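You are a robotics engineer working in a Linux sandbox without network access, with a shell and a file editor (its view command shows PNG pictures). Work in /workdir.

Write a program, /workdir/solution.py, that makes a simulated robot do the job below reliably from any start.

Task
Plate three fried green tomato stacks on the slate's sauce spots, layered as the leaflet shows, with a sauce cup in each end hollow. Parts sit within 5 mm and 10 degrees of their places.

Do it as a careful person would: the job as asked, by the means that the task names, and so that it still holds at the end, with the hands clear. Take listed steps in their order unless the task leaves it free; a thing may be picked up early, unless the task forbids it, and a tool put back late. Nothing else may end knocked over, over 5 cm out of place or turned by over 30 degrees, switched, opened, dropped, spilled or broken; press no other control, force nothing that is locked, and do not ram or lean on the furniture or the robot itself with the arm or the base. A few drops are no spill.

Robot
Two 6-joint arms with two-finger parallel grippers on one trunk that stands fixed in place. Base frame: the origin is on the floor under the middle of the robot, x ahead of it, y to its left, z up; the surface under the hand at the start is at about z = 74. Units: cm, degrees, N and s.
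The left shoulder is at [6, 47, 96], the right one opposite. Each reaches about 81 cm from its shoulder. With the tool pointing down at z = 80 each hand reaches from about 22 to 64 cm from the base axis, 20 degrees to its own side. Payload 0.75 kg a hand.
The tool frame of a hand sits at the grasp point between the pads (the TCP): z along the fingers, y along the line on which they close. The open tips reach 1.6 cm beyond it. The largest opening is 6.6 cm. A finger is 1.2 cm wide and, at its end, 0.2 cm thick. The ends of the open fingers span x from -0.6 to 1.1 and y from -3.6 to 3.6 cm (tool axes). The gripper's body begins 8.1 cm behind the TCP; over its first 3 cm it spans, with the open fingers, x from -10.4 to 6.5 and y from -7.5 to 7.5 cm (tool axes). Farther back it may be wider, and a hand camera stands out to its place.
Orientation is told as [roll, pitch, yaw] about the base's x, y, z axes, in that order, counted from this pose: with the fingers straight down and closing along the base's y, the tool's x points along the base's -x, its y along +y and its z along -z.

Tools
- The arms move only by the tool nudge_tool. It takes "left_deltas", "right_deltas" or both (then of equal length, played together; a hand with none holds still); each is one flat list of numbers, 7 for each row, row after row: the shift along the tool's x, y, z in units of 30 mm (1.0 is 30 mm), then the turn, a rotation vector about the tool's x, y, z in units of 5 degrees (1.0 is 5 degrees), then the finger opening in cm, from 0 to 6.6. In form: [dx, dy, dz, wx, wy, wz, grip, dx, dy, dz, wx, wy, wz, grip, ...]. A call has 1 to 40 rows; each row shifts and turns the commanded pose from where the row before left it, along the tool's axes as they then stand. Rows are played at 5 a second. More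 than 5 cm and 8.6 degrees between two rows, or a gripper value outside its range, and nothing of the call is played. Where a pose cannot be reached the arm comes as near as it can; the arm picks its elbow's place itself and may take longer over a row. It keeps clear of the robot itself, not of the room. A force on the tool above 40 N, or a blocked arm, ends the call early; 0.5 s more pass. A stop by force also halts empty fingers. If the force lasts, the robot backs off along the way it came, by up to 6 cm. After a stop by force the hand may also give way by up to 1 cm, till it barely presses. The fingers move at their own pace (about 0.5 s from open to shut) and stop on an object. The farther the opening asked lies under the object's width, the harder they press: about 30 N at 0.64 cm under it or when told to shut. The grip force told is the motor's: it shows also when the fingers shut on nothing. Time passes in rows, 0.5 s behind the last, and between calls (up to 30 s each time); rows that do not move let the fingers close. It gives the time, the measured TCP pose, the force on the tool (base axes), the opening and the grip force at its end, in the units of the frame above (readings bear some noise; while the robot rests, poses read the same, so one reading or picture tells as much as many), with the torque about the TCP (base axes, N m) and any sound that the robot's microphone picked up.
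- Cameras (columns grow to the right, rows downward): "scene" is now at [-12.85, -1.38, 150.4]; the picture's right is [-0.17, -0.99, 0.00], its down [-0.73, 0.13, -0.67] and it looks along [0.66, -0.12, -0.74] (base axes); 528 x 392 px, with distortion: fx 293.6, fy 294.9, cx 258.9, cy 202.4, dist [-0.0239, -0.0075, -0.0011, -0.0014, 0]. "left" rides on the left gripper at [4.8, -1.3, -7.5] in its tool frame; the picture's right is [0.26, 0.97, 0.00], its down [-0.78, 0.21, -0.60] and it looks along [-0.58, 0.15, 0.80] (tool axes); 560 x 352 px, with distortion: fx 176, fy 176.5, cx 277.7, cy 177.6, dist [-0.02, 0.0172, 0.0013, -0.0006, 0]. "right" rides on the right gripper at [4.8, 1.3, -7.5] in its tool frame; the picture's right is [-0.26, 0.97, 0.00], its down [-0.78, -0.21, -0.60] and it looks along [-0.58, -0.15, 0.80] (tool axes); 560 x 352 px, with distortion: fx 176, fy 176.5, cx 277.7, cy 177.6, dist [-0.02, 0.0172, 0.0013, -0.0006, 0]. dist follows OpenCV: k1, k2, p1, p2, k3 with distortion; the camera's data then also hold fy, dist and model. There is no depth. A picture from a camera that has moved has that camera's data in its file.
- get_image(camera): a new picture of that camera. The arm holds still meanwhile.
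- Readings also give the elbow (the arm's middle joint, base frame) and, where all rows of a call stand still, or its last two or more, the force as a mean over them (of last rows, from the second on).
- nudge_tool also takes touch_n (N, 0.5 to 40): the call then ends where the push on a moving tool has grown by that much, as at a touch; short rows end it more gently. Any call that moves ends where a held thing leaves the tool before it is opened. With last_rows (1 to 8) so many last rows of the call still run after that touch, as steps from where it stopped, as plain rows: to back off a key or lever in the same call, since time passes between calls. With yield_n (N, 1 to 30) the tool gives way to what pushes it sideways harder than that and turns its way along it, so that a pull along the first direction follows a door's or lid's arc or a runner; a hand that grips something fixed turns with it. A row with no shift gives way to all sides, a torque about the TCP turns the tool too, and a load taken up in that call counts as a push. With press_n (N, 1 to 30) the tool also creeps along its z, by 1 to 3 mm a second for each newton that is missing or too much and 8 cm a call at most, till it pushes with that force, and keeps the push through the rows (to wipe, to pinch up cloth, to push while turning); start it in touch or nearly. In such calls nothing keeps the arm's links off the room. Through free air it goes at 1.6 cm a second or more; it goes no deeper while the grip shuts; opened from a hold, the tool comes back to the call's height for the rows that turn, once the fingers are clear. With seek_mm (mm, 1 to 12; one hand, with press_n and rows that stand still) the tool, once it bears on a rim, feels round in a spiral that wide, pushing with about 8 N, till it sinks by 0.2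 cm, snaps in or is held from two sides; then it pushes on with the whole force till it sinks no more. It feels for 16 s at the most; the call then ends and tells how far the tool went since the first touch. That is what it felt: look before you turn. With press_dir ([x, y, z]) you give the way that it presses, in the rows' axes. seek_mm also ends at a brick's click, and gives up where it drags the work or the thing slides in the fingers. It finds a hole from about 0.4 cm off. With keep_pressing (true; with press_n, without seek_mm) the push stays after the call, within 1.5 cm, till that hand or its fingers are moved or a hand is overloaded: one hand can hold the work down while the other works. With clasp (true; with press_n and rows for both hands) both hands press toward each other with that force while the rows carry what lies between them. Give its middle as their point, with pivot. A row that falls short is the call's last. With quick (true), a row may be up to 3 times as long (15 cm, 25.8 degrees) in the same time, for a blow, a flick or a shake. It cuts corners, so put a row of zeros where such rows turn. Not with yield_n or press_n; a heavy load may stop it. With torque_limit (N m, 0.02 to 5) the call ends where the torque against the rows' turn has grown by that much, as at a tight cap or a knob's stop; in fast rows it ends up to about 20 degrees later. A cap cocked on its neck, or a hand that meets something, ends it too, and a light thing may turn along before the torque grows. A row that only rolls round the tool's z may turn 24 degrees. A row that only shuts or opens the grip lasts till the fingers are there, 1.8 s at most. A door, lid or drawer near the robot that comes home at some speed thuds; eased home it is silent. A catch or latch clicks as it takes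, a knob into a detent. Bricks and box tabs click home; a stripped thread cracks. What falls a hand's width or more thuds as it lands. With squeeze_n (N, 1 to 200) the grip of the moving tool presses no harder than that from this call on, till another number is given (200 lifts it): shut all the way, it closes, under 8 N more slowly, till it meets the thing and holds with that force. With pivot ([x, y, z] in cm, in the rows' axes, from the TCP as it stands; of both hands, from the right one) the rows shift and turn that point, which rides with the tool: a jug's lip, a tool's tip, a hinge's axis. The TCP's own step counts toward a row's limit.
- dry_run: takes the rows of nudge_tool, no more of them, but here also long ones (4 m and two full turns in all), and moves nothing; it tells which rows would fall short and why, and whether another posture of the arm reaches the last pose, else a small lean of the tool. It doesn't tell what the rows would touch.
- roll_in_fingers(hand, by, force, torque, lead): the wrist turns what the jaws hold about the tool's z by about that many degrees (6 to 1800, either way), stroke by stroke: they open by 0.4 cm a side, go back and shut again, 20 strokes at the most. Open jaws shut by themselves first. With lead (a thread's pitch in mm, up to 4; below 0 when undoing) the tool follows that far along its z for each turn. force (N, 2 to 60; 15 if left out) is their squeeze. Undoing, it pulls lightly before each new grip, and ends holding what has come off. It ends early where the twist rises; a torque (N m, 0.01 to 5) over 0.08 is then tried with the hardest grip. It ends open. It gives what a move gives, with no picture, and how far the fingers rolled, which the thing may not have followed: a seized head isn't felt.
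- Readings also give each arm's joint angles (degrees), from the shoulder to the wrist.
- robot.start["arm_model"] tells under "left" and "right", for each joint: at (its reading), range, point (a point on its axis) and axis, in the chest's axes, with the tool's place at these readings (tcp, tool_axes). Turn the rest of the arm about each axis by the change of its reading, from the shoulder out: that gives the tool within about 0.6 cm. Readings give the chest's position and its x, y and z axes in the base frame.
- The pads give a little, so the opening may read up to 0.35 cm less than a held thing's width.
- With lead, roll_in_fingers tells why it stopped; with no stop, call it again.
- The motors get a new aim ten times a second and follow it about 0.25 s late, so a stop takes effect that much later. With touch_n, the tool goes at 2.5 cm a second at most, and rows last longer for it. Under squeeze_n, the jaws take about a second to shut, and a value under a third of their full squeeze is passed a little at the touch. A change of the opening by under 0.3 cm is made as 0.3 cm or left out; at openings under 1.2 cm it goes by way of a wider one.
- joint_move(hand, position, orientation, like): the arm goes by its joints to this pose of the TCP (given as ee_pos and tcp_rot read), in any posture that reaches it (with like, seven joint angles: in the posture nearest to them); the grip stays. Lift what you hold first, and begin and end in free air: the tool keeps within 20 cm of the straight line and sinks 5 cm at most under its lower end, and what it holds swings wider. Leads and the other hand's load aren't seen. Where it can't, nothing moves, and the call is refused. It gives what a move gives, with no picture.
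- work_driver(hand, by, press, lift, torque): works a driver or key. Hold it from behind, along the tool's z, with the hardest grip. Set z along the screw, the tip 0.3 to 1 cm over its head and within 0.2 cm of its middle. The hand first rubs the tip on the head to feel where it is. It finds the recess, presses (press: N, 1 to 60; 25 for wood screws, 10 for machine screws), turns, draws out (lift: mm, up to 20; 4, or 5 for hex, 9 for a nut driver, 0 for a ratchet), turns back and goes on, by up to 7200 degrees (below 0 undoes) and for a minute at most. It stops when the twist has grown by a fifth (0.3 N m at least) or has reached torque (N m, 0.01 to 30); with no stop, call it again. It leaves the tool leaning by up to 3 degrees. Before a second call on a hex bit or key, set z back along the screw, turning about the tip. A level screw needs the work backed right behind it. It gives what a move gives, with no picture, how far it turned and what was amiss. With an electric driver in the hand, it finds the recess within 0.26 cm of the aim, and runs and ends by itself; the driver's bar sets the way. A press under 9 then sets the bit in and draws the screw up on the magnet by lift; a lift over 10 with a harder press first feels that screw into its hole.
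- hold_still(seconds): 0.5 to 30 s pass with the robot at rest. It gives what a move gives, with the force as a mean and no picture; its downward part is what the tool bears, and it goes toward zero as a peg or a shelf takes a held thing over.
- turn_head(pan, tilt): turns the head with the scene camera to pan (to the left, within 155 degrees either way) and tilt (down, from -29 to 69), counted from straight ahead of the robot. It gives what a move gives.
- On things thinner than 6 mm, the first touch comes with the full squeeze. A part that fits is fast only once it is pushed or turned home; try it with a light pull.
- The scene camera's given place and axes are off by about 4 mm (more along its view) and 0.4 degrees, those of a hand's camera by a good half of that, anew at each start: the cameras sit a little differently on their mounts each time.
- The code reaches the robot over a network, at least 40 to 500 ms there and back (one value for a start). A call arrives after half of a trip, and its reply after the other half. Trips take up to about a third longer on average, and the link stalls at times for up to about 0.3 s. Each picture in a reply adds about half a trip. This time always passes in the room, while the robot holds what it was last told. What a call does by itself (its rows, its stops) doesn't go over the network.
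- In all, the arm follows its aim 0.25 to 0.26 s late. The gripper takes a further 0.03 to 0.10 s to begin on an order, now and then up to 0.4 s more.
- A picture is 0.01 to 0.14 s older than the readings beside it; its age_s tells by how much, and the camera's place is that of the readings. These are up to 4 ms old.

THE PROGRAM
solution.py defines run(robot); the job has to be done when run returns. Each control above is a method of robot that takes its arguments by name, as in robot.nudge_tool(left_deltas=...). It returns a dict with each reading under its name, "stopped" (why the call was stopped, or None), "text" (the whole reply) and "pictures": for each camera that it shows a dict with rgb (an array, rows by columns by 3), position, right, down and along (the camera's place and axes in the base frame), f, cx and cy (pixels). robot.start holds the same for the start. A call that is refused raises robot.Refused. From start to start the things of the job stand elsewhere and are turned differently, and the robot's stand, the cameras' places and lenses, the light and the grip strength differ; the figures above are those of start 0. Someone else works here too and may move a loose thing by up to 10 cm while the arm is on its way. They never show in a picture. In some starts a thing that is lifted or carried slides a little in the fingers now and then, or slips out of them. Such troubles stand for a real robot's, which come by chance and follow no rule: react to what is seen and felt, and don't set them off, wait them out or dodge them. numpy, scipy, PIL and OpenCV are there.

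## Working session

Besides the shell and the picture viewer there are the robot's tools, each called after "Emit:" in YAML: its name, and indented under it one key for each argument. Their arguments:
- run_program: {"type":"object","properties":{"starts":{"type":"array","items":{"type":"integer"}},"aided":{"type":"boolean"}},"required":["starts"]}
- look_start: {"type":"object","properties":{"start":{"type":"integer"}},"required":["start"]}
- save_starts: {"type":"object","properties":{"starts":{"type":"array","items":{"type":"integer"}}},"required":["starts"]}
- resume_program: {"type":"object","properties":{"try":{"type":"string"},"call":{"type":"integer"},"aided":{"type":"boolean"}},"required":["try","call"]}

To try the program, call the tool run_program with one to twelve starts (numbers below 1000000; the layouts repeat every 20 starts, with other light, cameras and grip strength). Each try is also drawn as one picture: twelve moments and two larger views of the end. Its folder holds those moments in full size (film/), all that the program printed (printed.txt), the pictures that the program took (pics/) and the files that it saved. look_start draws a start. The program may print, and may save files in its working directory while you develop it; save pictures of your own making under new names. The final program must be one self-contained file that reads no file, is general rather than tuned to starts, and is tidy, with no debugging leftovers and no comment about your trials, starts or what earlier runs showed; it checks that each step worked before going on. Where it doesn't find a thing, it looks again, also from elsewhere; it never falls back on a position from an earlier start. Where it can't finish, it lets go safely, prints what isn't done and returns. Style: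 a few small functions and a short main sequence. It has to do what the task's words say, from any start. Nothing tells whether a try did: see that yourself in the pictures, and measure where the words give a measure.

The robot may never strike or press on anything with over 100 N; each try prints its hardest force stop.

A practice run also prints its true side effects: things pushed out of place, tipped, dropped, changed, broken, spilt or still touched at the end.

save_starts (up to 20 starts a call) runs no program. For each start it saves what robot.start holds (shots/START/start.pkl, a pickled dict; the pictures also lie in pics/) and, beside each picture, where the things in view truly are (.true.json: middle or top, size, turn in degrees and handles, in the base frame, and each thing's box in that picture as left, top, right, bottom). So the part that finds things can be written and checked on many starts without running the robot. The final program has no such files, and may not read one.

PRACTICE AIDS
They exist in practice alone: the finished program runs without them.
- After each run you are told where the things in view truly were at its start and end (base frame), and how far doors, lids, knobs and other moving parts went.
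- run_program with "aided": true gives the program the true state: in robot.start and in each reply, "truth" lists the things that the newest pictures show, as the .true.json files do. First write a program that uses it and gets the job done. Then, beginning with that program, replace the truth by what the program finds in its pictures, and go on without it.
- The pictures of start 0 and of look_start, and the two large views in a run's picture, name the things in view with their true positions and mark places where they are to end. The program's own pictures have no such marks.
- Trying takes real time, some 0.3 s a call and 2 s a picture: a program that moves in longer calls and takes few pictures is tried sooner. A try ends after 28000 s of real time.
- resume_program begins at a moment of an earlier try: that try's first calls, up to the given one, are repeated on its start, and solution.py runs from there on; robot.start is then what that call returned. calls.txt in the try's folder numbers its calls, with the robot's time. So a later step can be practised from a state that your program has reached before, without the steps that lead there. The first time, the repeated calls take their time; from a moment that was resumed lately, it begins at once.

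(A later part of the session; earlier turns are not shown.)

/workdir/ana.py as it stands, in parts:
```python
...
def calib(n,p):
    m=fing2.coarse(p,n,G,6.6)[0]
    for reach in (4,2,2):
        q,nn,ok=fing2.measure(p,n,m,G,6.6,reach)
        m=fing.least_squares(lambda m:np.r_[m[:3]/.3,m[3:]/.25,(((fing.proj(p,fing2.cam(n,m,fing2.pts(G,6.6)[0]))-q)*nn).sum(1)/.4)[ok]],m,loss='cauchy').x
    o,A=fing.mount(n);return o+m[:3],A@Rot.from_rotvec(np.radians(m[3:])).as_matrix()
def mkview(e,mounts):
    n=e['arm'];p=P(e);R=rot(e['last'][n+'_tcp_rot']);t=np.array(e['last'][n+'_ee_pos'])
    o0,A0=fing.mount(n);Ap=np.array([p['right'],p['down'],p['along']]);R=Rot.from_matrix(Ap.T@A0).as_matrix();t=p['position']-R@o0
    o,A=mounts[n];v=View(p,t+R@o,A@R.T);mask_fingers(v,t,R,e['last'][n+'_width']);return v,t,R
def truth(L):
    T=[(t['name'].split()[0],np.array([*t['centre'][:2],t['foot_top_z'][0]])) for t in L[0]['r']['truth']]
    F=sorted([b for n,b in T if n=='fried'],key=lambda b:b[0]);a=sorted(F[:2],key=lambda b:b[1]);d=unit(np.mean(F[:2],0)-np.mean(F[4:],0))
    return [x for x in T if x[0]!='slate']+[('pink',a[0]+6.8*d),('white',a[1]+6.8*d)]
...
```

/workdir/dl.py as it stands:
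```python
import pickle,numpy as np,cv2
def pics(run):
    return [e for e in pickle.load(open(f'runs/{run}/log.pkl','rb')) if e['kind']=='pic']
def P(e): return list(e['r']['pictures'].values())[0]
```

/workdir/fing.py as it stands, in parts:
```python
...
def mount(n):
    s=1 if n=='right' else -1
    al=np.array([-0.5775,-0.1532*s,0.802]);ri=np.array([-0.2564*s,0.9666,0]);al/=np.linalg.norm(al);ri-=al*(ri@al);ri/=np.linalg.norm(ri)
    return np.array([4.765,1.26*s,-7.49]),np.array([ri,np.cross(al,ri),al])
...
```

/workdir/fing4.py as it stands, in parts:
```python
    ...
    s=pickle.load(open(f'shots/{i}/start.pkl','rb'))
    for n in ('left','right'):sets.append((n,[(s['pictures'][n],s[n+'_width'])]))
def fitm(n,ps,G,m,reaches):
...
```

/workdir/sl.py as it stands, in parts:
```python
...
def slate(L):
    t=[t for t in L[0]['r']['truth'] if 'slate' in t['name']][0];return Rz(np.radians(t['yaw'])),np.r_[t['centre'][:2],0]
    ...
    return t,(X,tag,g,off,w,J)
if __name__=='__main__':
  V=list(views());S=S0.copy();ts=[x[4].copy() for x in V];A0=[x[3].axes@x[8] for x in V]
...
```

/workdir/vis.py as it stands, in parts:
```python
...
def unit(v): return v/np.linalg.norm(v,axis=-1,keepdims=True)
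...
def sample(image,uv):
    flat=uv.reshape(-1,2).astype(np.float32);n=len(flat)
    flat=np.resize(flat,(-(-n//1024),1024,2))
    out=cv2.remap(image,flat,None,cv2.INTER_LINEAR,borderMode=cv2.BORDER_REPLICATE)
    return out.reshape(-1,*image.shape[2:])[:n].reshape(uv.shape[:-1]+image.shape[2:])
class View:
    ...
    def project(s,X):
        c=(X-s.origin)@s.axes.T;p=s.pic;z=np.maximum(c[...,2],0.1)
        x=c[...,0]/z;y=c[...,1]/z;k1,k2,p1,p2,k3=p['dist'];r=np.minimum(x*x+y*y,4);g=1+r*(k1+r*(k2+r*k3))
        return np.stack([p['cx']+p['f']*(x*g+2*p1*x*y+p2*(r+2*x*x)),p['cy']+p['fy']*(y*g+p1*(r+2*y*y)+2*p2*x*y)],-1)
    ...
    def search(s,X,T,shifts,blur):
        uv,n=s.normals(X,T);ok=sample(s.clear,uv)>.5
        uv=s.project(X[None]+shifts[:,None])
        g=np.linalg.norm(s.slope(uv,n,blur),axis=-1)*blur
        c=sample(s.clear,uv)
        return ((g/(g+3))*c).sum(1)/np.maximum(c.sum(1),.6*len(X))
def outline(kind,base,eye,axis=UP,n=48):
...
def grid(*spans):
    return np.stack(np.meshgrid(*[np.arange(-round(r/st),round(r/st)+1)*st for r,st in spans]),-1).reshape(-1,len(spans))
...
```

View /workdir/v/sheet.png

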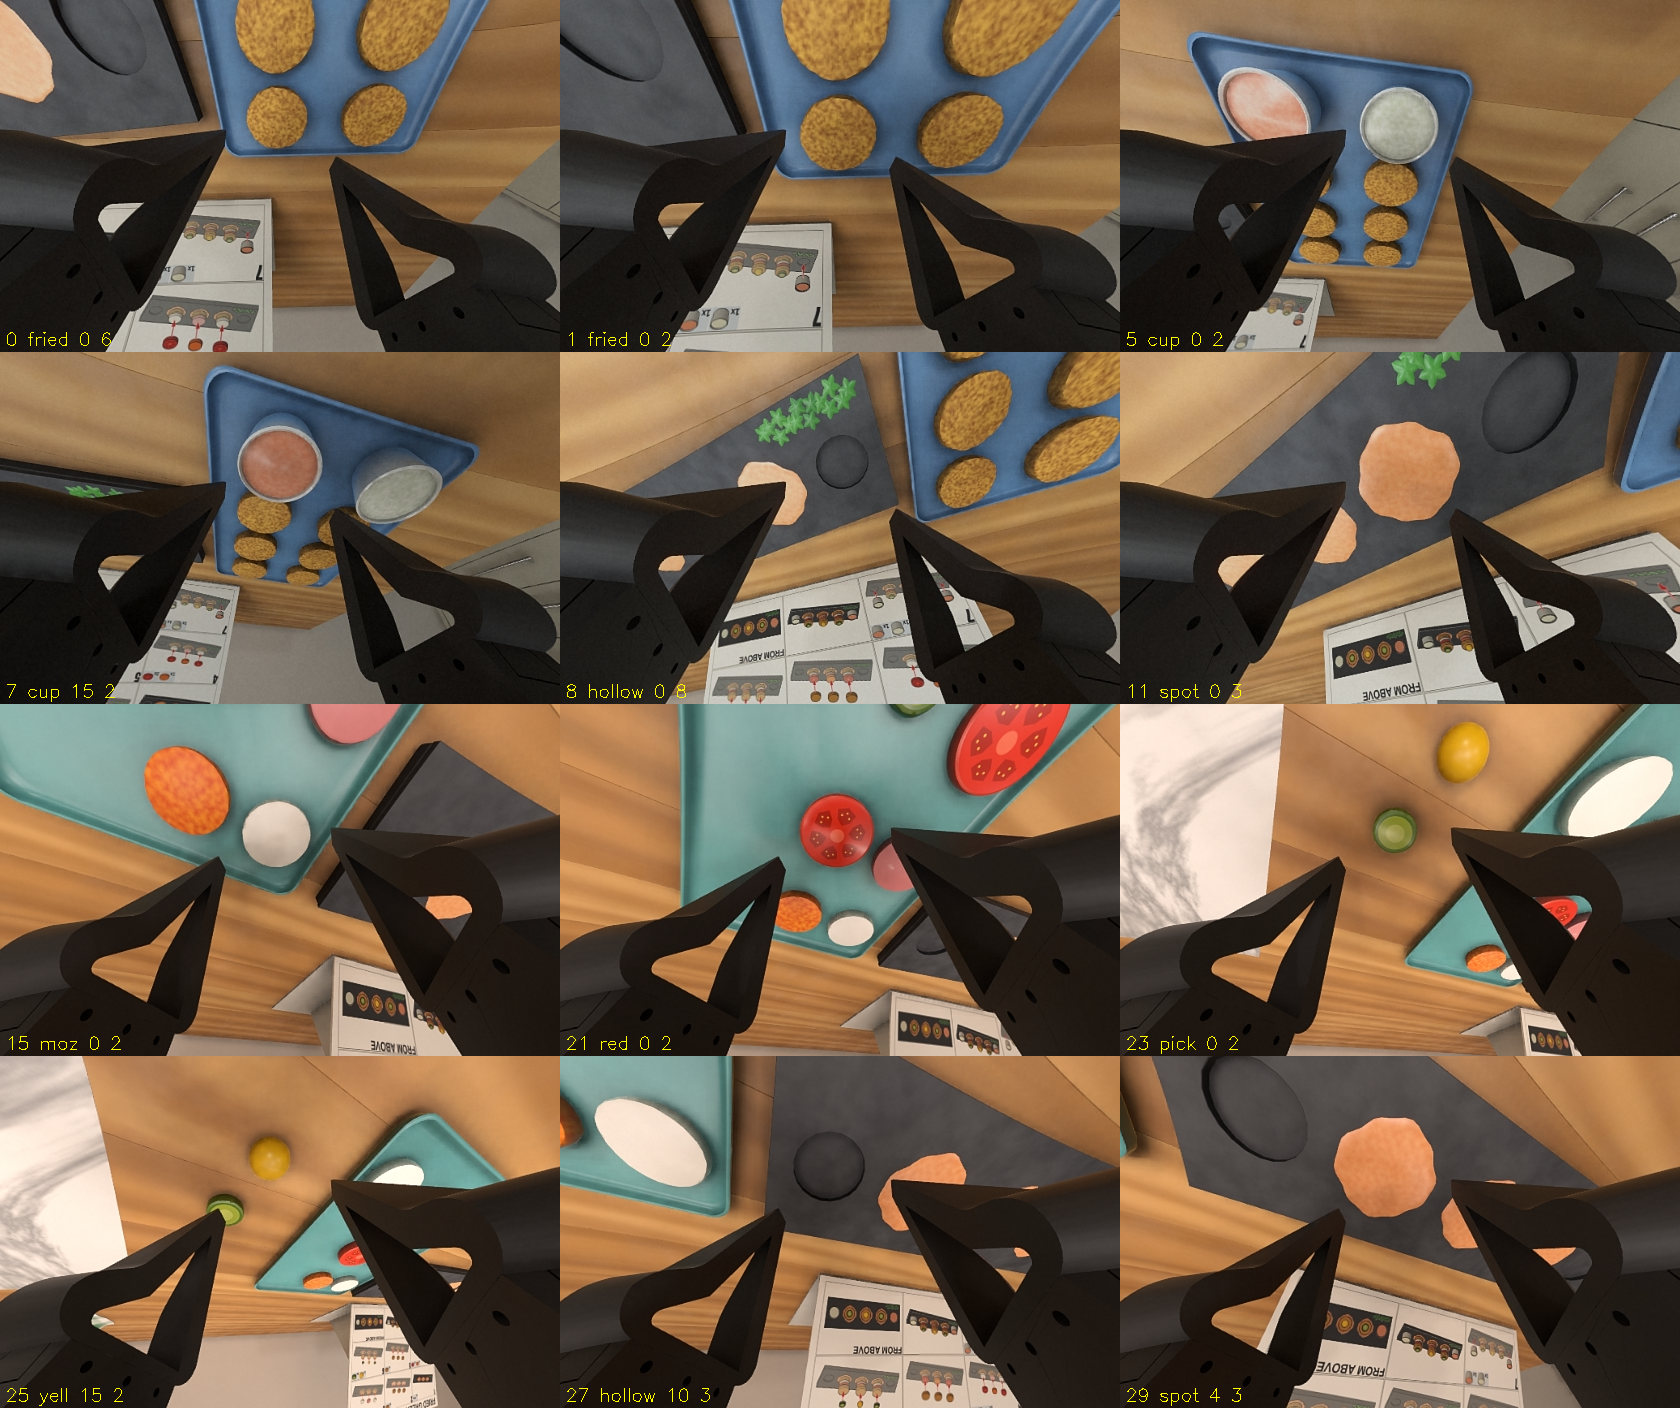

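```bash
cd /workdir && cat > hs.py <<'E'
import pickle,json,numpy as np,cv2
from vis import *
np.set_printoptions(precision=2,suppress=True,linewidth=200)
def load(s):
    st=pickle.load(open(f'shots/{s}/start.pkl','rb'));T=json.load(open(f'shots/{s}/pics/000_scene.true.json'))['things']
    return st,T
def top(v,z,res=.25,x=(20,72),y=(-72,66)):
    X,Y=np.meshgrid(np.arange(x[1],x[0],-res),np.arange(y[1],y[0],-res),indexing='ij')
    return sample(v.rgb,v.project(np.stack([X,Y,X*0+z],-1)))
if __name__=='__main__':
    ims=[]
    for s in range(20):
        st,T=load(s);v=View(st['pictures']['scene']);im=top(v,74,.33)[:,:,::-1].copy();cv2.putText(im,str(s),(5,20),0,.6,(0,0,255),2);ims.append(im)
    cv2.imwrite('v/z.png',np.vstack([np.hstack(ims[k:k+3]) for k in range(2,20,3)]))
    print({k:(v if k!='pictures' else 0) for k,v in st.items() if k not in('text','arm_model')})
    print([j['range'] for j in st['arm_model']['left']['joints']] if 'joints' in st['arm_model']['left'] else st['arm_model']['left'])
E
python3 hs.py
```

```text
{'stopped': None, 'time_s': 0.0, 'left_ee_pos': [34.01, 9.9, 98.9], 'left_tcp_rot': [0.5, 0.5, -0.1], 'left_contact_force': [0.1, 0.3, -0.1], 'left_wrist_torque': [-0.02, 0.0, 0.01], 'left_width': 6.59, 'left_finger_force': 0.0, 'left_joint angles': [52.9, 22.2, 0.0, 72.9, 0.1, 85.6, 52.8], 'left_elbow': [16.19, 33.61, 121.5], 'right_ee_pos': [33.23, -12.25, 102.77], 'right_tcp_rot': [-0.6, 0.3, 0.1], 'right_contact_force': [0.1, 0.5, -1.2], 'right_wrist_torque': [-0.05, 0.0, 0.01], 'right_width': 6.59, 'right_finger_force': 0.1, 'right_joint angles': [52.0, 16.8, 0.0, 73.7, -0.1, 90.2, 51.8], 'right_elbow': [14.89, -35.69, 123.0], 'chest position': [0.0, 0.01, 95.97], 'chest axes': [[1.0, 0.0, 0.0], [0.0, 1.0, 0.0], [0.0, 0.0, 1.0]], 'head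 pan, tilt': [3.3, 45.2], 'pictures': 0}
{'at': [52.91, 22.17, 0.0, 72.9, 0.15, 85.61, 52.77], 'range': [[-175.0, 175.0], [-104.0, 70.0], [0.0, 0.0], [2.0, 178.0], [-175.0, 175.0], [-105.0, 126.0], [-175.0, 175.0]], 'point': [[6.0, 47.0, -4.8], [6.0, 47.0, 0.0], [6.0, 47.0, 0.0], [16.15, 33.57, 25.54], [28.17, 17.68, 23.77], [34.17, 9.73, 22.88], [34.08, 9.82, 12.41]], 'axis': [[0.0, 0.0, -1.0], [0.7977, 0.6031, 0.0], [0.0, 0.0, 0.0], [0.7977, 0.6031, 0.0], [-0.6007, 0.7946, 0.0884], [0.7976, 0.6032, -0.0026], [0.0092, -0.0079, 0.9999]], 'slides': [False, False, False, False, False, False, False], 'tcp': [34.0, 9.89, 2.91], 'tool_axes': [[-1.0, 0.0014, 0.0084], [0.0015, 1.0, 0.0079], [-0.0084, 0.0079, -0.9999]]}
```

View /workdir/v/z.png

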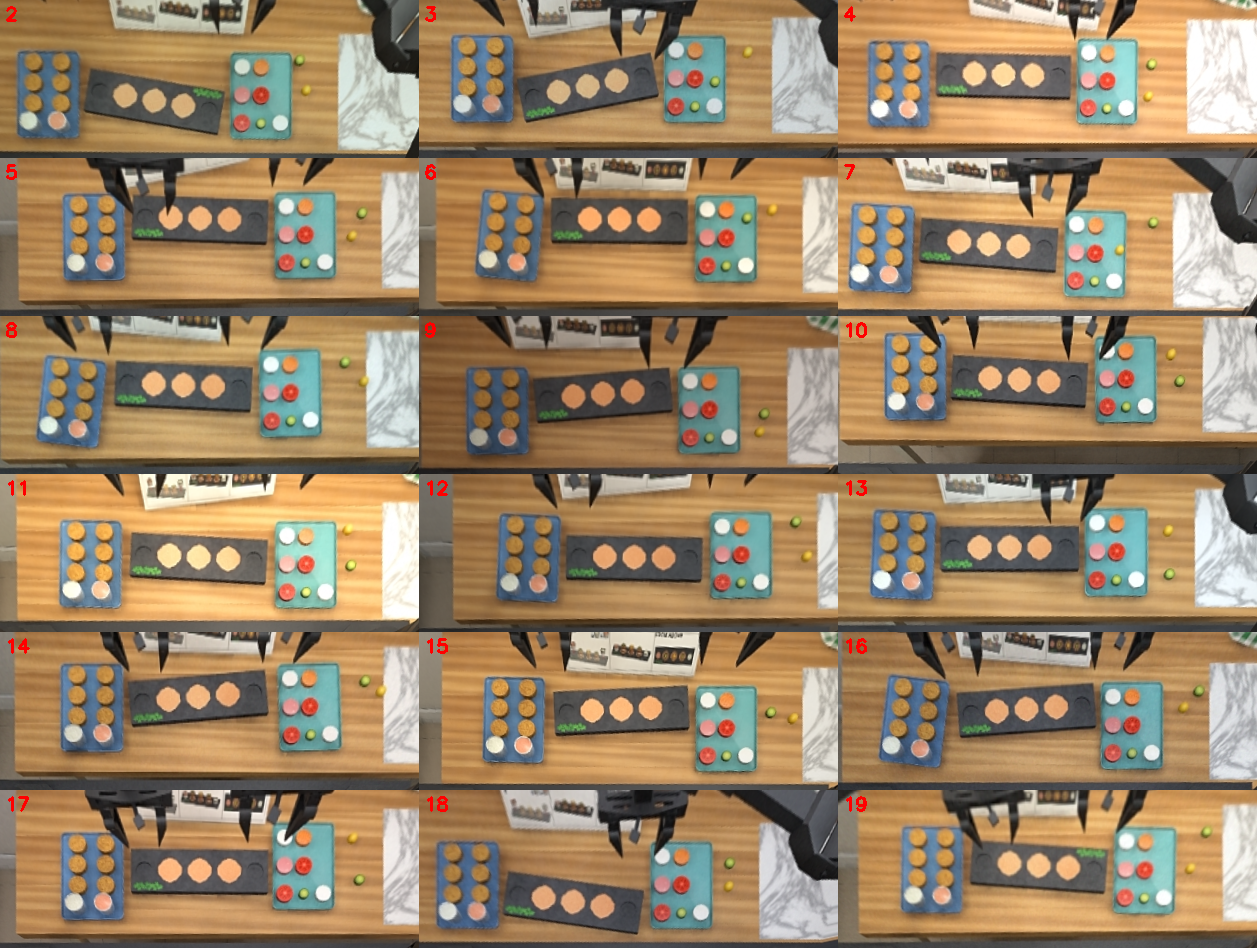

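```bash
cd /workdir && cat > hc.py <<'E'
from hs import *
from collections import defaultdict
D=defaultdict(list);zs=set();W=[]
for s in range(40):
    st,T=load(s);v=View(st['pictures']['scene'])
    th=[(t['name'].split()[0],np.array([*t['centre'][:2],t['foot_top_z'][0]])) for t in T if t['name'].split()[0] in KINDS]
    zs|={tuple(t['foot_top_z']) for t in T if 'slate' in t['name']}
    O=[outline(KINDS[n],b,v.origin,n=24) for n,b in th];X=np.vstack([o[0] for o in O]);Tt=np.vstack([o[1] for o in O])
    g=grid((2.4,.15),(2.4,.15),(0,1));sh=g[v.search(X,Tt,g,1.0).argmax()];v.origin=v.origin-sh
    im=top(v,74,.5,(27,58),(-55,55)).reshape(-1,3).astype(float)+1
    m=(im[:,0]>1.15*im[:,1])&(im[:,1]>1.2*im[:,2]);wood=np.median(im[m],0);W.append(np.r_[wood,sh[:2]])
    F=sorted([b for n,b in th if n=='fried'],key=lambda b:b[0])
    if len(F)==6:
        a=sorted(F[:2],key=lambda b:b[1]);d=unit(np.mean(F[:2],0)-np.mean(F[4:],0));th+=[('pink',a[0]+6.8*d),('white',a[1]+6.8*d)]
        extra=[('blue',np.mean(F,0),.7)]
    else:extra=[]
    sl=[t for t in T if 'slate' in t['name']][0];a=np.radians(sl['yaw']);u=np.array([np.cos(a),np.sin(a),0]);w=np.cross(UP,u);c=np.r_[sl['centre'][:2],75.5]
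    extra+=[('spot',c,2),('slate',c+17.8*u,2),('herb',c-16.5*u-5*w,.7)]
    r=[b for n,b in th if n=='pimento']
    if r:extra+=[('teal',r[0]+[-4.5,-4,0],1)]
    for n,b,rad in [(n,b+UP*KINDS[n].height*(.7 if n=='yellow' else .92),KINDS[n].radius*.6) for n,b in th]+extra:
        px=sample(v.rgb,v.project(b+grid((rad*.8,.2),(rad*.8,.2),(0,1)))).astype(float)+1
        col=np.median(px,0)
        if col.max()>45 or n=='slate':D[n].append(np.log(col/wood))
    D['wood'].append(np.log(im[m][::97]/wood))
print(zs);W=np.array(W);print(W.min(0),W.mean(0),W.max(0))
f=lambda L:np.c_[L[:,0]-L[:,1],L[:,2]-L[:,1],L[:,1]]
for n,L in D.items():
    L=f(np.vstack(L));print(f'{n:11s}',len(L),np.median(L,0),np.percentile(L,5,0),np.percentile(L,95,0))
E
python3 hc.py
```

```text
{(74.0, 75.6)}
[152.  111.   66.   -0.6  -0.9] [194.95 145.28  91.03   0.27   0.04] [242.   180.   116.     1.65   0.9 ]
fried       240 [ 0.03 -0.27  0.01] [ 0.01 -0.3  -0.08] [ 0.05 -0.25  0.08]
mozzarella  80 [-0.29  0.44  0.52] [-0.32  0.39  0.35] [-0.26  0.48  0.63]
red         80 [ 0.81  0.16 -0.7 ] [ 0.52 -0.03 -0.87] [ 0.99  0.34 -0.41]
pickle      80 [-0.36 -0.21  0.33] [-0.39 -0.3   0.25] [-0.32 -0.07  0.39]
ham         40 [0.13 0.44 0.08] [ 0.03  0.42 -0.01] [0.15 0.46 0.13]
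pimento     39 [ 0.22 -0.24  0.04] [ 0.04 -0.36 -0.02] [ 0.3  -0.01  0.09]
yellow      40 [-0.1  -0.49  0.31] [-0.2  -0.61  0.25] [-0.07 -0.26  0.36]
pink        40 [0.09 0.22 0.12] [-0.01  0.2   0.05] [0.12 0.26 0.18]
white       40 [-0.29  0.37  0.47] [-0.31  0.35  0.37] [-0.28  0.43  0.54]
blue        40 [-0.58  0.68 -0.23] [-0.6   0.58 -0.3 ] [-0.48  0.72 -0.11]
spot        40 [0.01 0.09 0.24] [-0.14  0.03  0.22] [0.07 0.16 0.28]
slate       40 [-0.29  0.49 -0.62] [-0.31  0.45 -0.71] [-0.27  0.5  -0.55]
herb        40 [-0.77 -0.11 -0.04] [-0.79 -0.15 -0.12] [-0.7  -0.04  0.03]
teal        40 [-0.69  0.45  0.26] [-0.72  0.42  0.22] [-0.64  0.47  0.3 ]
wood        3269 [-0.01  0.02  0.  ] [-0.09 -0.18 -0.56] [0.06 0.21 0.21]
```

```bash
mkdir -p /workdir/src && cd /workdir/src && cat > a_base.py <<'E'
"""Plate three fried green tomato stacks and two sauce cups on the slate.

The head camera maps the table; the hand cameras guide each grip and each placing by fitting the
known outlines of the parts and of the slate. Lengths are in cm, in the robot's base frame.
"""
from collections import namedtuple
from itertools import product

import cv2
import numpy as np
from scipy import ndimage
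from scipy.spatial.transform import Rotation

UP = np.array([0.0, 0.0, 1.0])
TABLE = 74.0

# ---------------------------------------------------------------- the things of the job

# foot: radius at the base. tips: how far over the base the fingertips grip. squeeze: N.
Kind = namedtuple("Kind", "name radius height foot tips squeeze colour")
FRIED = Kind("fried tomato", 2.77, 1.36, 2.71, 0.3, 4, "fried")
MOZZARELLA = Kind("mozzarella", 2.46, 1.1, 2.45, 0.25, 4, "white")
HAM = Kind("ham", 2.56, 1.1, 2.48, 0.25, 4, "ham")
TOMATO = Kind("red tomato", 2.67, 1.1, 2.59, 0.25, 4, "red")
PIMENTO = Kind("pimento cheese", 2.46, 1.08, 2.35, 0.25, 4, "orange")
PICKLE = Kind("pickle", 1.54, 1.0, 1.49, 0.22, 4, "pickle")
CHERRY = Kind("cherry tomato half", 1.45, 1.74, 1.45, 0.2, 3, "yellow")
PINK_CUP = Kind("pink sauce cup", 2.82, 3.3, 2.42, 1.4, 7, "pink")
WHITE_CUP = Kind("white sauce cup", 2.82, 3.3, 2.42, 1.4, 7, "white")
CUPS = (PINK_CUP, WHITE_CUP)

# The leaflet's steps. Places are counted along the slate from its herb end: 0 and 4 are the
# hollows, 1 to 3 the sauce spots.
RECIPE = [
    {1: FRIED, 2: FRIED, 3: FRIED},
    {1: MOZZARELLA, 2: HAM, 3: MOZZARELLA},
    {1: TOMATO, 2: PIMENTO, 3: TOMATO},
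    {1: FRIED, 2: FRIED, 3: FRIED},
    {1: PICKLE, 2: CHERRY, 3: PICKLE},
    {0: PINK_CUP, 4: WHITE_CUP},
]

# The slate, in its own frame: x along it, away from the herbs, z up from the table.
SLATE_HALF = np.array([22.0, 6.8])
SLATE_TOP = 1.5
PLACES = np.array([[-17.8, 0, 1.15], [-9.5, 0, 1.56], [0, 0, 1.56], [9.5, 0, 1.56], [17.8, 0, 1.15]])
HOLLOW_RADIUS = 2.6
HERBS = np.array([-16.5, -5.0, SLATE_TOP])
TRAY_FLOOR, TRAY_RIM = 0.37, 1.5

# Colours as logarithms of red/green, blue/green and green, each less that of the table's wood.
TINTS = {
    "wood": (0, 0, 0), "blue": (-0.58, 0.68, -0.23), "teal": (-0.69, 0.45, 0.26),
    "slate": (-0.29, 0.49, -0.62), "spot": (0.03, 0.1, 0.24), "herb": (-0.77, -0.11, -0.04),
    "fried": (0.03, -0.27, 0.01), "white": (-0.29, 0.42, 0.52), "ham": (0.13, 0.44, 0.08),
    "red": (0.8, 0.16, -0.7), "orange": (0.24, -0.25, 0.04), "pickle": (-0.36, -0.21, 0.25),
    "yellow": (-0.1, -0.49, 0.28), "pink": (0.09, 0.22, 0.12),
}


class Setback(Exception):
    """A step did not work out; the job goes on from a fresh look at the table."""


# ---------------------------------------------------------------- geometry

class Pose(namedtuple("Pose", "p R")):
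    """A position and a rotation matrix."""

    def __matmul__(self, other):
        return Pose(self.apply(other.p), self.R @ other.R)

    def apply(self, points):
        return points @ self.R.T + self.p

    def inverse(self):
        return Pose(-self.p @ self.R, self.R.T)

    def shifted(self, by):
        return Pose(self.p + by, self.R)


def norm(v):
    return np.linalg.norm(v, axis=-1)


def unit(v):
    return v / (norm(v)[..., None] + 1e-12)


def turn(vector):
    return Rotation.from_rotvec(vector).as_matrix()


def turn_vector(R):
    return Rotation.from_matrix(R).as_rotvec()


def about(axis, degrees):
    return turn(np.eye(3)[axis] * np.radians(degrees))


def swing(start, end):
    """The least rotation that takes one direction to another."""
    cross = np.cross(start, end)
    return turn(unit(cross) * np.arctan2(norm(cross), start @ end))


def upright(base):
    return Pose(np.array(base, float), np.eye(3))


def circle(count):
    angle = np.linspace(0, 2 * np.pi, count, endpoint=False)
    return np.c_[np.cos(angle), np.sin(angle), np.zeros(count)]


def lattice(spans, step):
    """All points of a grid that reaches so far to either side along each axis."""
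    ticks = [np.arange(-round(span / step), round(span / step) + 1) * step for span in spans]
    return np.stack(np.meshgrid(*ticks), -1).reshape(-1, len(spans))


E
cat > b_view.py <<'E'
# ---------------------------------------------------------------- outlines in pictures

def sample(image, pixels):
    flat = pixels.reshape(-1, 2).astype(np.float32)
    padded = np.resize(flat, (len(flat) // 1024 + 1, 1024, 2))
    values = cv2.remap(image, padded, None, cv2.INTER_LINEAR, borderMode=cv2.BORDER_REPLICATE)
    return values.reshape(-1, *image.shape[2:])[:len(flat)].reshape(pixels.shape[:-1] + image.shape[2:])


def camera_pose(picture):
    axes = np.array([picture["right"], picture["down"], picture["along"]], float).T
    return Pose(np.array(picture["position"], float), Rotation.from_matrix(axes).as_matrix())


class View:
    """A picture, the pose of its camera, and a mask of the pixels that may be used."""

    def __init__(self, picture, camera):
        self.picture, self.camera = picture, camera
        self.rgb = np.asarray(picture["rgb"], np.float32)
        self.lab = cv2.cvtColor(self.rgb / 255, cv2.COLOR_RGB2Lab)
        self.clear = np.pad(np.ones(np.array(self.rgb.shape[:2]) - 8, np.float32), 4)
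        self.slopes = {}

    def project(self, points):
        lens, local = self.picture, self.camera.inverse().apply(points)
        x, y = np.moveaxis(local[..., :2] / np.maximum(local[..., 2:], 0.1), -1, 0)
        k1, k2, p1, p2, k3 = lens["dist"]
        r = np.minimum(x * x + y * y, 4)
        radial = 1 + r * (k1 + r * (k2 + r * k3))
        return np.stack([lens["cx"] + lens["f"] * (x * radial + 2 * p1 * x * y + p2 * (r + 2 * x * x)),
                         lens["cy"] + lens["fy"] * (y * radial + p1 * (r + 2 * y * y) + 2 * p2 * x * y)], -1)

    def cover(self, points):
        """Take the convex body with these corners out of the usable pixels."""
        hull = cv2.convexHull(np.int32(np.clip(self.project(points), -3000, 3000).round()))
        cv2.fillConvexPoly(self.clear, hull, 0)
        cv2.polylines(self.clear, [hull], True, 0, 7)

    def normals(self, points, tangents):
        pixels = self.project(points)
        along = unit(self.project(points + 0.01 * tangents) - pixels)
        return pixels, along[:, ::-1] * [1, -1]

    def slope(self, pixels, normals, blur):
        """The change of colour per pixel along the normals."""
        if blur not in self.slopes:
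            soft = cv2.GaussianBlur(self.lab, (0, 0), blur)
            self.slopes[blur] = [cv2.Sobel(soft, cv2.CV_32F, x, 1 - x, ksize=1) / 2 for x in (1, 0)]
        across, down = self.slopes[blur]
        return sample(across, pixels) * normals[..., :1] + sample(down, pixels) * normals[..., 1:]

    def contrast(self, points, tangents, shifts, blur):
        """For each shift, how well the shifted outline lies on edges of the picture (0 to 1)."""
        normals = self.normals(points, tangents)[1]
        pixels = self.project(points + shifts[:, None])
        edge, clear = norm(self.slope(pixels, normals, blur)) * blur, sample(self.clear, pixels)
        least = 0.8 * clear.sum(1).max() + 1
        return (edge / (edge + 3) * clear).sum(1) / np.maximum(clear.sum(1), least)

    def edges(self, points, tangents, reach):
        """For each point: pixels to the edge beside it, its strength, pixels per cm of a shift."""
        pixels, normals = self.normals(points, tangents)
        steps = np.arange(-reach - 0.5, reach + 0.6, 0.5)
        rays, side = pixels[:, None] + normals[:, None] * steps[:, None], normals[:, None, ::-1] * [1, -1]
        edge = norm(sum(self.slope(rays + k * side, normals[:, None], 0.8) for k in range(-2, 3)) / 5)
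        peaks = edge[:, 1:-1] * (edge[:, 1:-1] >= edge[:, 2:]) * (edge[:, 1:-1] > edge[:, :-2])
        best = (peaks * np.exp(-0.5 * (steps[1:-1] / reach) ** 2)).argmax(1) + 1
        before, top, after = (edge[np.arange(len(best)), best + k] for k in (-1, 0, 1))
        found = peaks.max(1) > 0
        miss = steps[best] + found * 0.25 * (before - after) / np.minimum(before - 2 * top + after, -1e-6)
        usable = found * (sample(self.clear, pixels + normals * miss[:, None]) > 0.99)
        gain = [((self.project(points + 1e-3 * e) - pixels) * normals).sum(1) / 1e-3 for e in np.eye(3)]
        return miss, usable * np.clip((top - 0.7) / 4, 0, 1), np.stack(gain, 1)


def posed_outline(view, shape, pose):
    points, tangents, weights = shape(pose.inverse().apply(view.camera.p))
    return pose.apply(points), tangents @ pose.R.T, weights


def search(view, shape, pose, shifts, blur):
    """The best of these shifts for a shape, and its score."""
    points, tangents, weights = posed_outline(view, shape, pose)
    scores = view.contrast(points[weights > 0.5], tangents[weights > 0.5], shifts, blur)
    return shifts[scores.argmax()], scores.max()


def fit(view, shape, guess, pivot, spread, reaches, start=(0, 0, 0, 0, 0, 0)):
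    """Shift and turn a shape about a pivot till its outline lies on the picture's edges.

    spread tells how far the guess may be off: three shifts in cm, three turns in degrees.
    Returns the pose and the share of the visible outline that the picture bears out.
    """
    stiffness = 1 / np.r_[spread[:3], np.radians(spread[3:])] ** 2
    change = np.array(start, float)
    for reach in reaches:
        pose = Pose(pivot + change[:3], turn(change[3:])) @ guess.shifted(-pivot)
        points, tangents, weights = posed_outline(view, shape, pose)
        miss, strength, gain = view.edges(points, tangents, reach)
        trust = 0.4 * weights * strength / (1 + (miss / (0.35 * reach)) ** 2)
        J = np.c_[gain, np.cross(points - pivot - change[:3], gain)]
        change += np.linalg.solve(J.T * trust @ J + np.diag(stiffness), J.T @ (trust * miss) - stiffness * change)
    visible = weights * sample(view.clear, view.project(points))
    support = visible @ (np.minimum(3 * strength, 1) * (abs(miss) < 1.2)) / max(visible.sum(), 15)
    return Pose(pivot + change[:3], turn(change[3:])) @ guess.shifted(-pivot), support


def part_shape(kind):
    """A round part's outline as seen from an eye: points, tangents and weights in its own frame."""
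    out = circle(48)
    tangents = np.cross(UP, out)

    def outline(eye):
        rounding = kind.radius if kind is CHERRY else 0
        rim = out * (kind.radius - rounding) + UP * (kind.height - rounding)
        sight, foot = eye - rim, out * kind.foot + 0.05 * UP
        facing = (sight * out).sum(1) / sight[:, 2]
        if rounding:
            dome = rim + rounding * unit(out - UP * facing[:, None])
            return np.where(facing[:, None] > 0, foot, dome), tangents, np.ones(len(out))
        low = (facing > 0.15 + (kind.radius - kind.foot) / kind.height) & (kind not in CUPS)
        return np.vstack([rim, foot[low]]), np.vstack([tangents, tangents[low]]), np.ones(len(out) + low.sum())
    return outline


def part_corners(kind):
    ring = circle(24) * (kind.radius + 0.1)
    return np.vstack([ring, ring + UP * kind.height])


def slate_shape(tops):
    """The slate's sides, hollows and sauce spots, less what piles of these heights hide."""
    out, angle = circle(60), np.linspace(0, 2 * np.pi, 60, endpoint=False)
    spot = out * (3.71 + 0.143 * np.cos(4 * angle) - 0.072 * np.cos(10 * angle))[:, None]
    spot_tangents = unit(np.roll(spot, -1, 0) - np.roll(spot, 1, 0))

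    def outline(eye):
        lines = [(spot + PLACES[k], spot_tangents, 1) for k in (1, 2, 3)]
        lines += [(out[::2] * HOLLOW_RADIUS + [PLACES[k, 0], 0, SLATE_TOP], np.cross(UP, out[::2]), 0.3) for k in (0, 4)]
        for axis, sign in product((0, 1), (1, -1)):
            along, across = np.eye(3)[axis], np.eye(3)[1 - axis] * sign
            steps = np.arange(0.6 - SLATE_HALF[axis], SLATE_HALF[axis] - 0.5, 0.8)[:, None]
            side, tangents = steps * along + across * SLATE_HALF[1 - axis], np.tile(along, (len(steps), 1))
            faces_eye = eye @ across > SLATE_HALF[1 - axis] + 2
            lines += [(side + UP * SLATE_TOP, tangents, 0.2 if faces_eye else 1), (side, tangents, 1.0 * faces_eye)]
        points, tangents = (np.vstack([line[k] for line in lines]) for k in (0, 1))
        weights = np.concatenate([np.full(len(line[0]), float(line[2])) for line in lines])
        sight = (eye - points)[:, :2] / (eye - points)[:, 2:]
        for place, top in zip(PLACES, tops):
            if top > place[2]:
                gap = (place - points)[:, :2]
                rise = np.clip((gap * sight).sum(1) / (sight * sight).sum(1), 0, top + 0.2 - points[:, 2])
                weights[norm(gap - rise[:, None] * sight) < 3.15] = 0
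        weights[norm((points - HERBS) / [5.5, 2.2, 9]) < 1] *= 0.3
        return points, tangents, weights
    return outline


# Edges of the finger at +y as (x, distance outward from the opening, z) in the tool frame,
# each with the number of points taken on it.
FINGER_EDGES = [((0.90, 0.41, 1.22), (1.64, 1.91, -2.36), 14), ((0.67, 0.01, 1.63), (0.22, 0.0, 1.60), 4),
                ((-0.41, 0.07, 0.85), (-2.19, 0.56, -4.14), 16), ((1.50, 0.78, -5.55), (0.42, 0.76, -5.57), 6)]
FINGER_CORNERS = np.array([[-0.05, 0, 1.6], [0.9, 0, 1.6], [0.8, 0.2, 1.7], [1.75, 2.15, -2.9], [2.6, 0.6, -5.2],
                           [2.6, 2.6, -5.2], [-2.6, 0.6, -5.3], [-2.6, 2.6, -5.3], [2.0, 0.7, -5.8]])


def both_fingers(points, opening):
    return [(points + [0, opening / 2, 0]) * [1, side, 1] for side in (1, -1)]


def finger_shape(opening):
    line = np.vstack([np.linspace(*edge) for edge in FINGER_EDGES])
    way = np.vstack([np.tile(np.subtract(end, start), (count, 1)) for start, end, count in FINGER_EDGES])
    points, tangents = np.vstack(both_fingers(line, opening)), unit(np.vstack(both_fingers(way, 0)))
    return lambda eye: (points, tangents, np.ones(len(points)))


def fit_mount(picture, mount, opening):
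    """The hand camera's true pose in the tool frame, from where it sees the fingers."""
    view, shape, tool = View(picture, mount), finger_shape(opening), upright([0, 0, 0])
    shift = search(view, shape, tool, lattice((0.8, 0.8, 0.8), 0.08), 1.5)[0]
    tool, support = fit(view, shape, tool, mount.p, (0.3, 0.3, 0.3, 0.2, 0.2, 0.2), (4, 3, 2, 2), np.r_[shift, 0, 0, 0])
    return tool.inverse() @ mount, support


E
cd /workdir && cat > t1.py <<'E'
exec(open('src/a_base.py').read()+open('src/b_view.py').read())
import pickle,fing,ana
from dl import pics,P
for s in range(0,24):
    st=pickle.load(open(f'shots/{s}/start.pkl','rb'));o=[]
    for n in('left','right'):
        p=st['pictures'][n];a,A=fing.mount(n);m,sup=fit_mount(p,Pose(a,A.T),st[n+'_width']);b,B=ana.calib(n,p)
        o+=[np.round((m.p-a)*10,1),np.round((m.p-b)*10,1),round(sup,2)]
    print(s,*o)
E
python3 t1.py
```

```text
0 [-2.9 -0.5  1.5] [ 0.  -0.2  0. ] 0.96 [ 0.9 -0.7 -1. ] [-0.1  0.  -0.1] 1.0
1 [ 1.7  0.4 -0.9] [0.2 0.2 0. ] 0.96 [-0.9 -1.9  1.1] [ 0.  -0.1 -0. ] 1.0
2 [-0.7  2.3  0.9] [-0.1  0.  -0.1] 0.98 [1.7 2.2 1.1] [-0.2  0.2 -0. ] 0.98
3 [-1.   2.1 -0.6] [-0.   0.4 -0.2] 0.98 [ 0.9  2.  -0.5] [0.2 0.4 0.2] 0.98
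4 [ 2.9 -0.4 -4.9] [0.1 0.  0. ] 0.98 [-0.9  0.9  1.1] [-0.3 -0.1 -0.3] 1.0
5 [-0.3 -0.9 -2.6] [ 0.2  0.1 -0. ] 0.99 [ 0.9  0.5 -3.1] [-0.1  0.2 -0. ] 1.0
6 [ 3.2  1.1 -4.3] [-0.   0.2 -0.1] 0.95 [ 0.4  4.4 -0. ] [-0.   0.3  0.1] 0.99
7 [-0.5  1.5 -0.5] [-0.1  0.1 -0.1] 0.98 [ 0.1  2.6 -0.4] [-0.  -0.1  0. ] 0.99
8 [ 0.4  0.5 -1.6] [ 0.  -0.1  0.1] 0.98 [-1.4 -2.1  2.5] [-0.  -0.4 -0.1] 0.99
9 [ 3.6 -2.2 -2.4] [ 0.   0.1 -0.1] 0.96 [ 0.3  1.4 -2.1] [-0.  -0.  -0.1] 0.96
10 [-2.   1.1 -1.8] [-0.   0.3 -0.1] 0.96 [1.2 1.  0.3] [ 0.1 -0.1  0.1] 0.97
11 [ 2.   0.7 -2.3] [-0.2  0.  -0.2] 0.98 [ 2.8  0.1 -5.1] [0.2 0.2 0.1] 0.99
12 [0.6 0.4 0.3] [ 0.  0. -0.] 0.98 [0.6 1.7 0.8] [0.1 0.1 0. ] 0.95
13 [ 4.3 -0.2  0.2] [ 0.1  0.2 -0.1] 0.98 [ 0.8 -0.5 -3.6] [-0.2  0.6  0.1] 0.99
14 [0.6 0.8 0.9] [-0.   0.2 -0.1] 0.98 [-1.  -0.9  3.5] [-0.3 -0.1 -0.2] 0.98
15 [ 1.7  1.9 -2.1] [-0.  -0.1  0. ] 0.98 [ 1.5 -0.3 -2.6] [-0.   0.4  0.1] 0.99
16 [-0.7 -1.6 -1. ] [0.1 0.1 0. ] 0.96 [-2.5 -1.7  2.9] [-0.1 -0.3 -0.1] 0.98
17 [-3.2  0.5  3.6] [-0.2 -0.1 -0.1] 0.99 [1.8 0.2 0.8] [-0.   0.1  0. ] 1.0
18 [-1.5  1.   1.1] [-0. -0.  0.] 1.0 [-2.2 -0.8  0.6] [-0.3 -0.2 -0.2] 0.99
19 [-0.8  1.3 -0.6] [0.  0.1 0. ] 0.97 [-1.1  0.8 -0.1] [0.2 0.2 0.2] 1.0
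20 [-2.8  3.2  1. ] [-0.1 -0.  -0.1] 0.99 [ 1.3 -1.7  4.6] [0.  0.1 0.1] 0.98
21 [-0.6 -0.1  1.1] [ 0. -0. -0.] 0.98 [-2.3 -1.1 -0.3] [-0.2  0.1 -0.2] 0.96
22 [-1.7  3.4  2.1] [-0.3  0.1 -0.1] 0.98 [0.1 0.2 1.7] [0.1 0.1 0.1] 1.0
23 [ 0.5 -0.9  5.4] [ 0.3 -0.   0.1] 0.97 [-3.3  0.8 -0.5] [ 0.2 -0.1  0. ] 0.99
```

```bash
cd /workdir && ls src && cat > tr.py <<'E'
exec(open('src/a_base.py').read()+open('src/b_view.py').read())
import pickle,ana
from dl import pics,P
# tray rim height: back-project the rim's outer edge in calibrated hand views of start 9
L=pics('006_start9');T=ana.truth(L);mounts={n:ana.calib(n,P([e for e in L[1:] if e['arm']==n][0])) for n in ('left','right')}
ims=[]
for i,c in ((1,(50,39.5)),(15,(49,-26))):
    e=L[1+i];v,t,R=ana.mkview(e,mounts);ana.fit(v,t,T)
    ims.append(cv2.resize(v.rgb[:230,:,::-1],None,fx=2.4,fy=2.4,interpolation=cv2.INTER_CUBIC))
cv2.imwrite('v/z.png',np.vstack(ims))
E
python3 tr.py; grep -i -m3 -o "tray[^;]*;" runs/006_start9/printed.txt | head; python3 - <<'E'
import json
for cam in('left','right','scene'):
    print([(t['name'],t['size']) for t in json.load(open(f'/workdir/shots/2/pics/000_{cam}.true.json'))['things']][:20])
E
```

```text
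a_base.py
b_view.py
[('slate platter', [44.0, 13.6, 1.6]), ('fried green tomato', [5.6, 5.6, 1.4]), ('mozzarella round', [5.0, 5.0, 1.1]), ('red tomato slice', [5.4, 5.4, 1.1]), ('fried green tomato', [5.6, 5.6, 1.4]), ('pickle chip', [3.2, 3.2, 1.0]), ('fried green tomato', [5.6, 5.6, 1.4]), ('ham round', [5.2, 5.2, 1.1]), ('pimento cheese round', [5.0, 5.0, 1.1]), ('fried green tomato', [5.6, 5.6, 1.4]), ('yellow cherry tomato half', [3.0, 3.0, 1.7]), ('fried green tomato', [5.6, 5.6, 1.4]), ('mozzarella round', [5.0, 5.0, 1.1]), ('red tomato slice', [5.4, 5.4, 1.1]), ('fried green tomato', [5.6, 5.6, 1.4]), ('pickle chip', [3.2, 3.2, 1.0])]
[('slate platter', [44.0, 13.6, 1.6]), ('fried green tomato', [5.6, 5.6, 1.4]), ('mozzarella round', [5.0, 5.0, 1.1]), ('red tomato slice', [5.4, 5.4, 1.1]), ('fried green tomato', [5.6, 5.6, 1.4]), ('pickle chip', [3.2, 3.2, 1.0]), ('fried green tomato', [5.6, 5.6, 1.4]), ('ham round', [5.2, 5.2, 1.1]), ('pimento cheese round', [5.0, 5.0, 1.1]), ('fried green tomato', [5.6, 5.6, 1.4]), ('yellow cherry tomato half', [3.0, 3.0, 1.7]), ('fried green tomato', [5.6, 5.6, 1.4]), ('mozzarella round', [5.0, 5.0, 1.1]), ('red tomato slice', [5.4, 5.4, 1.1]), ('fried green tomato', [5.6, 5.6, 1.4]), ('pickle chip', [3.2, 3.2, 1.0])]
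[('slate platter', [44.0, 13.6, 1.6]), ('fried green tomato', [5.6, 5.6, 1.4]), ('mozzarella round', [5.0, 5.0, 1.1]), ('red tomato slice', [5.4, 5.4, 1.1]), ('fried green tomato', [5.6, 5.6, 1.4]), ('pickle chip', [3.2, 3.2, 1.0]), ('fried green tomato', [5.6, 5.6, 1.4]), ('ham round', [5.2, 5.2, 1.1]), ('pimento cheese round', [5.0, 5.0, 1.1]), ('fried green tomato', [5.6, 5.6, 1.4]), ('yellow cherry tomato half', [3.0, 3.0, 1.7]), ('fried green tomato', [5.6, 5.6, 1.4]), ('mozzarella round', [5.0, 5.0, 1.1]), ('red tomato slice', [5.4, 5.4, 1.1]), ('fried green tomato', [5.6, 5.6, 1.4]), ('pickle chip', [3.2, 3.2, 1.0])]
```

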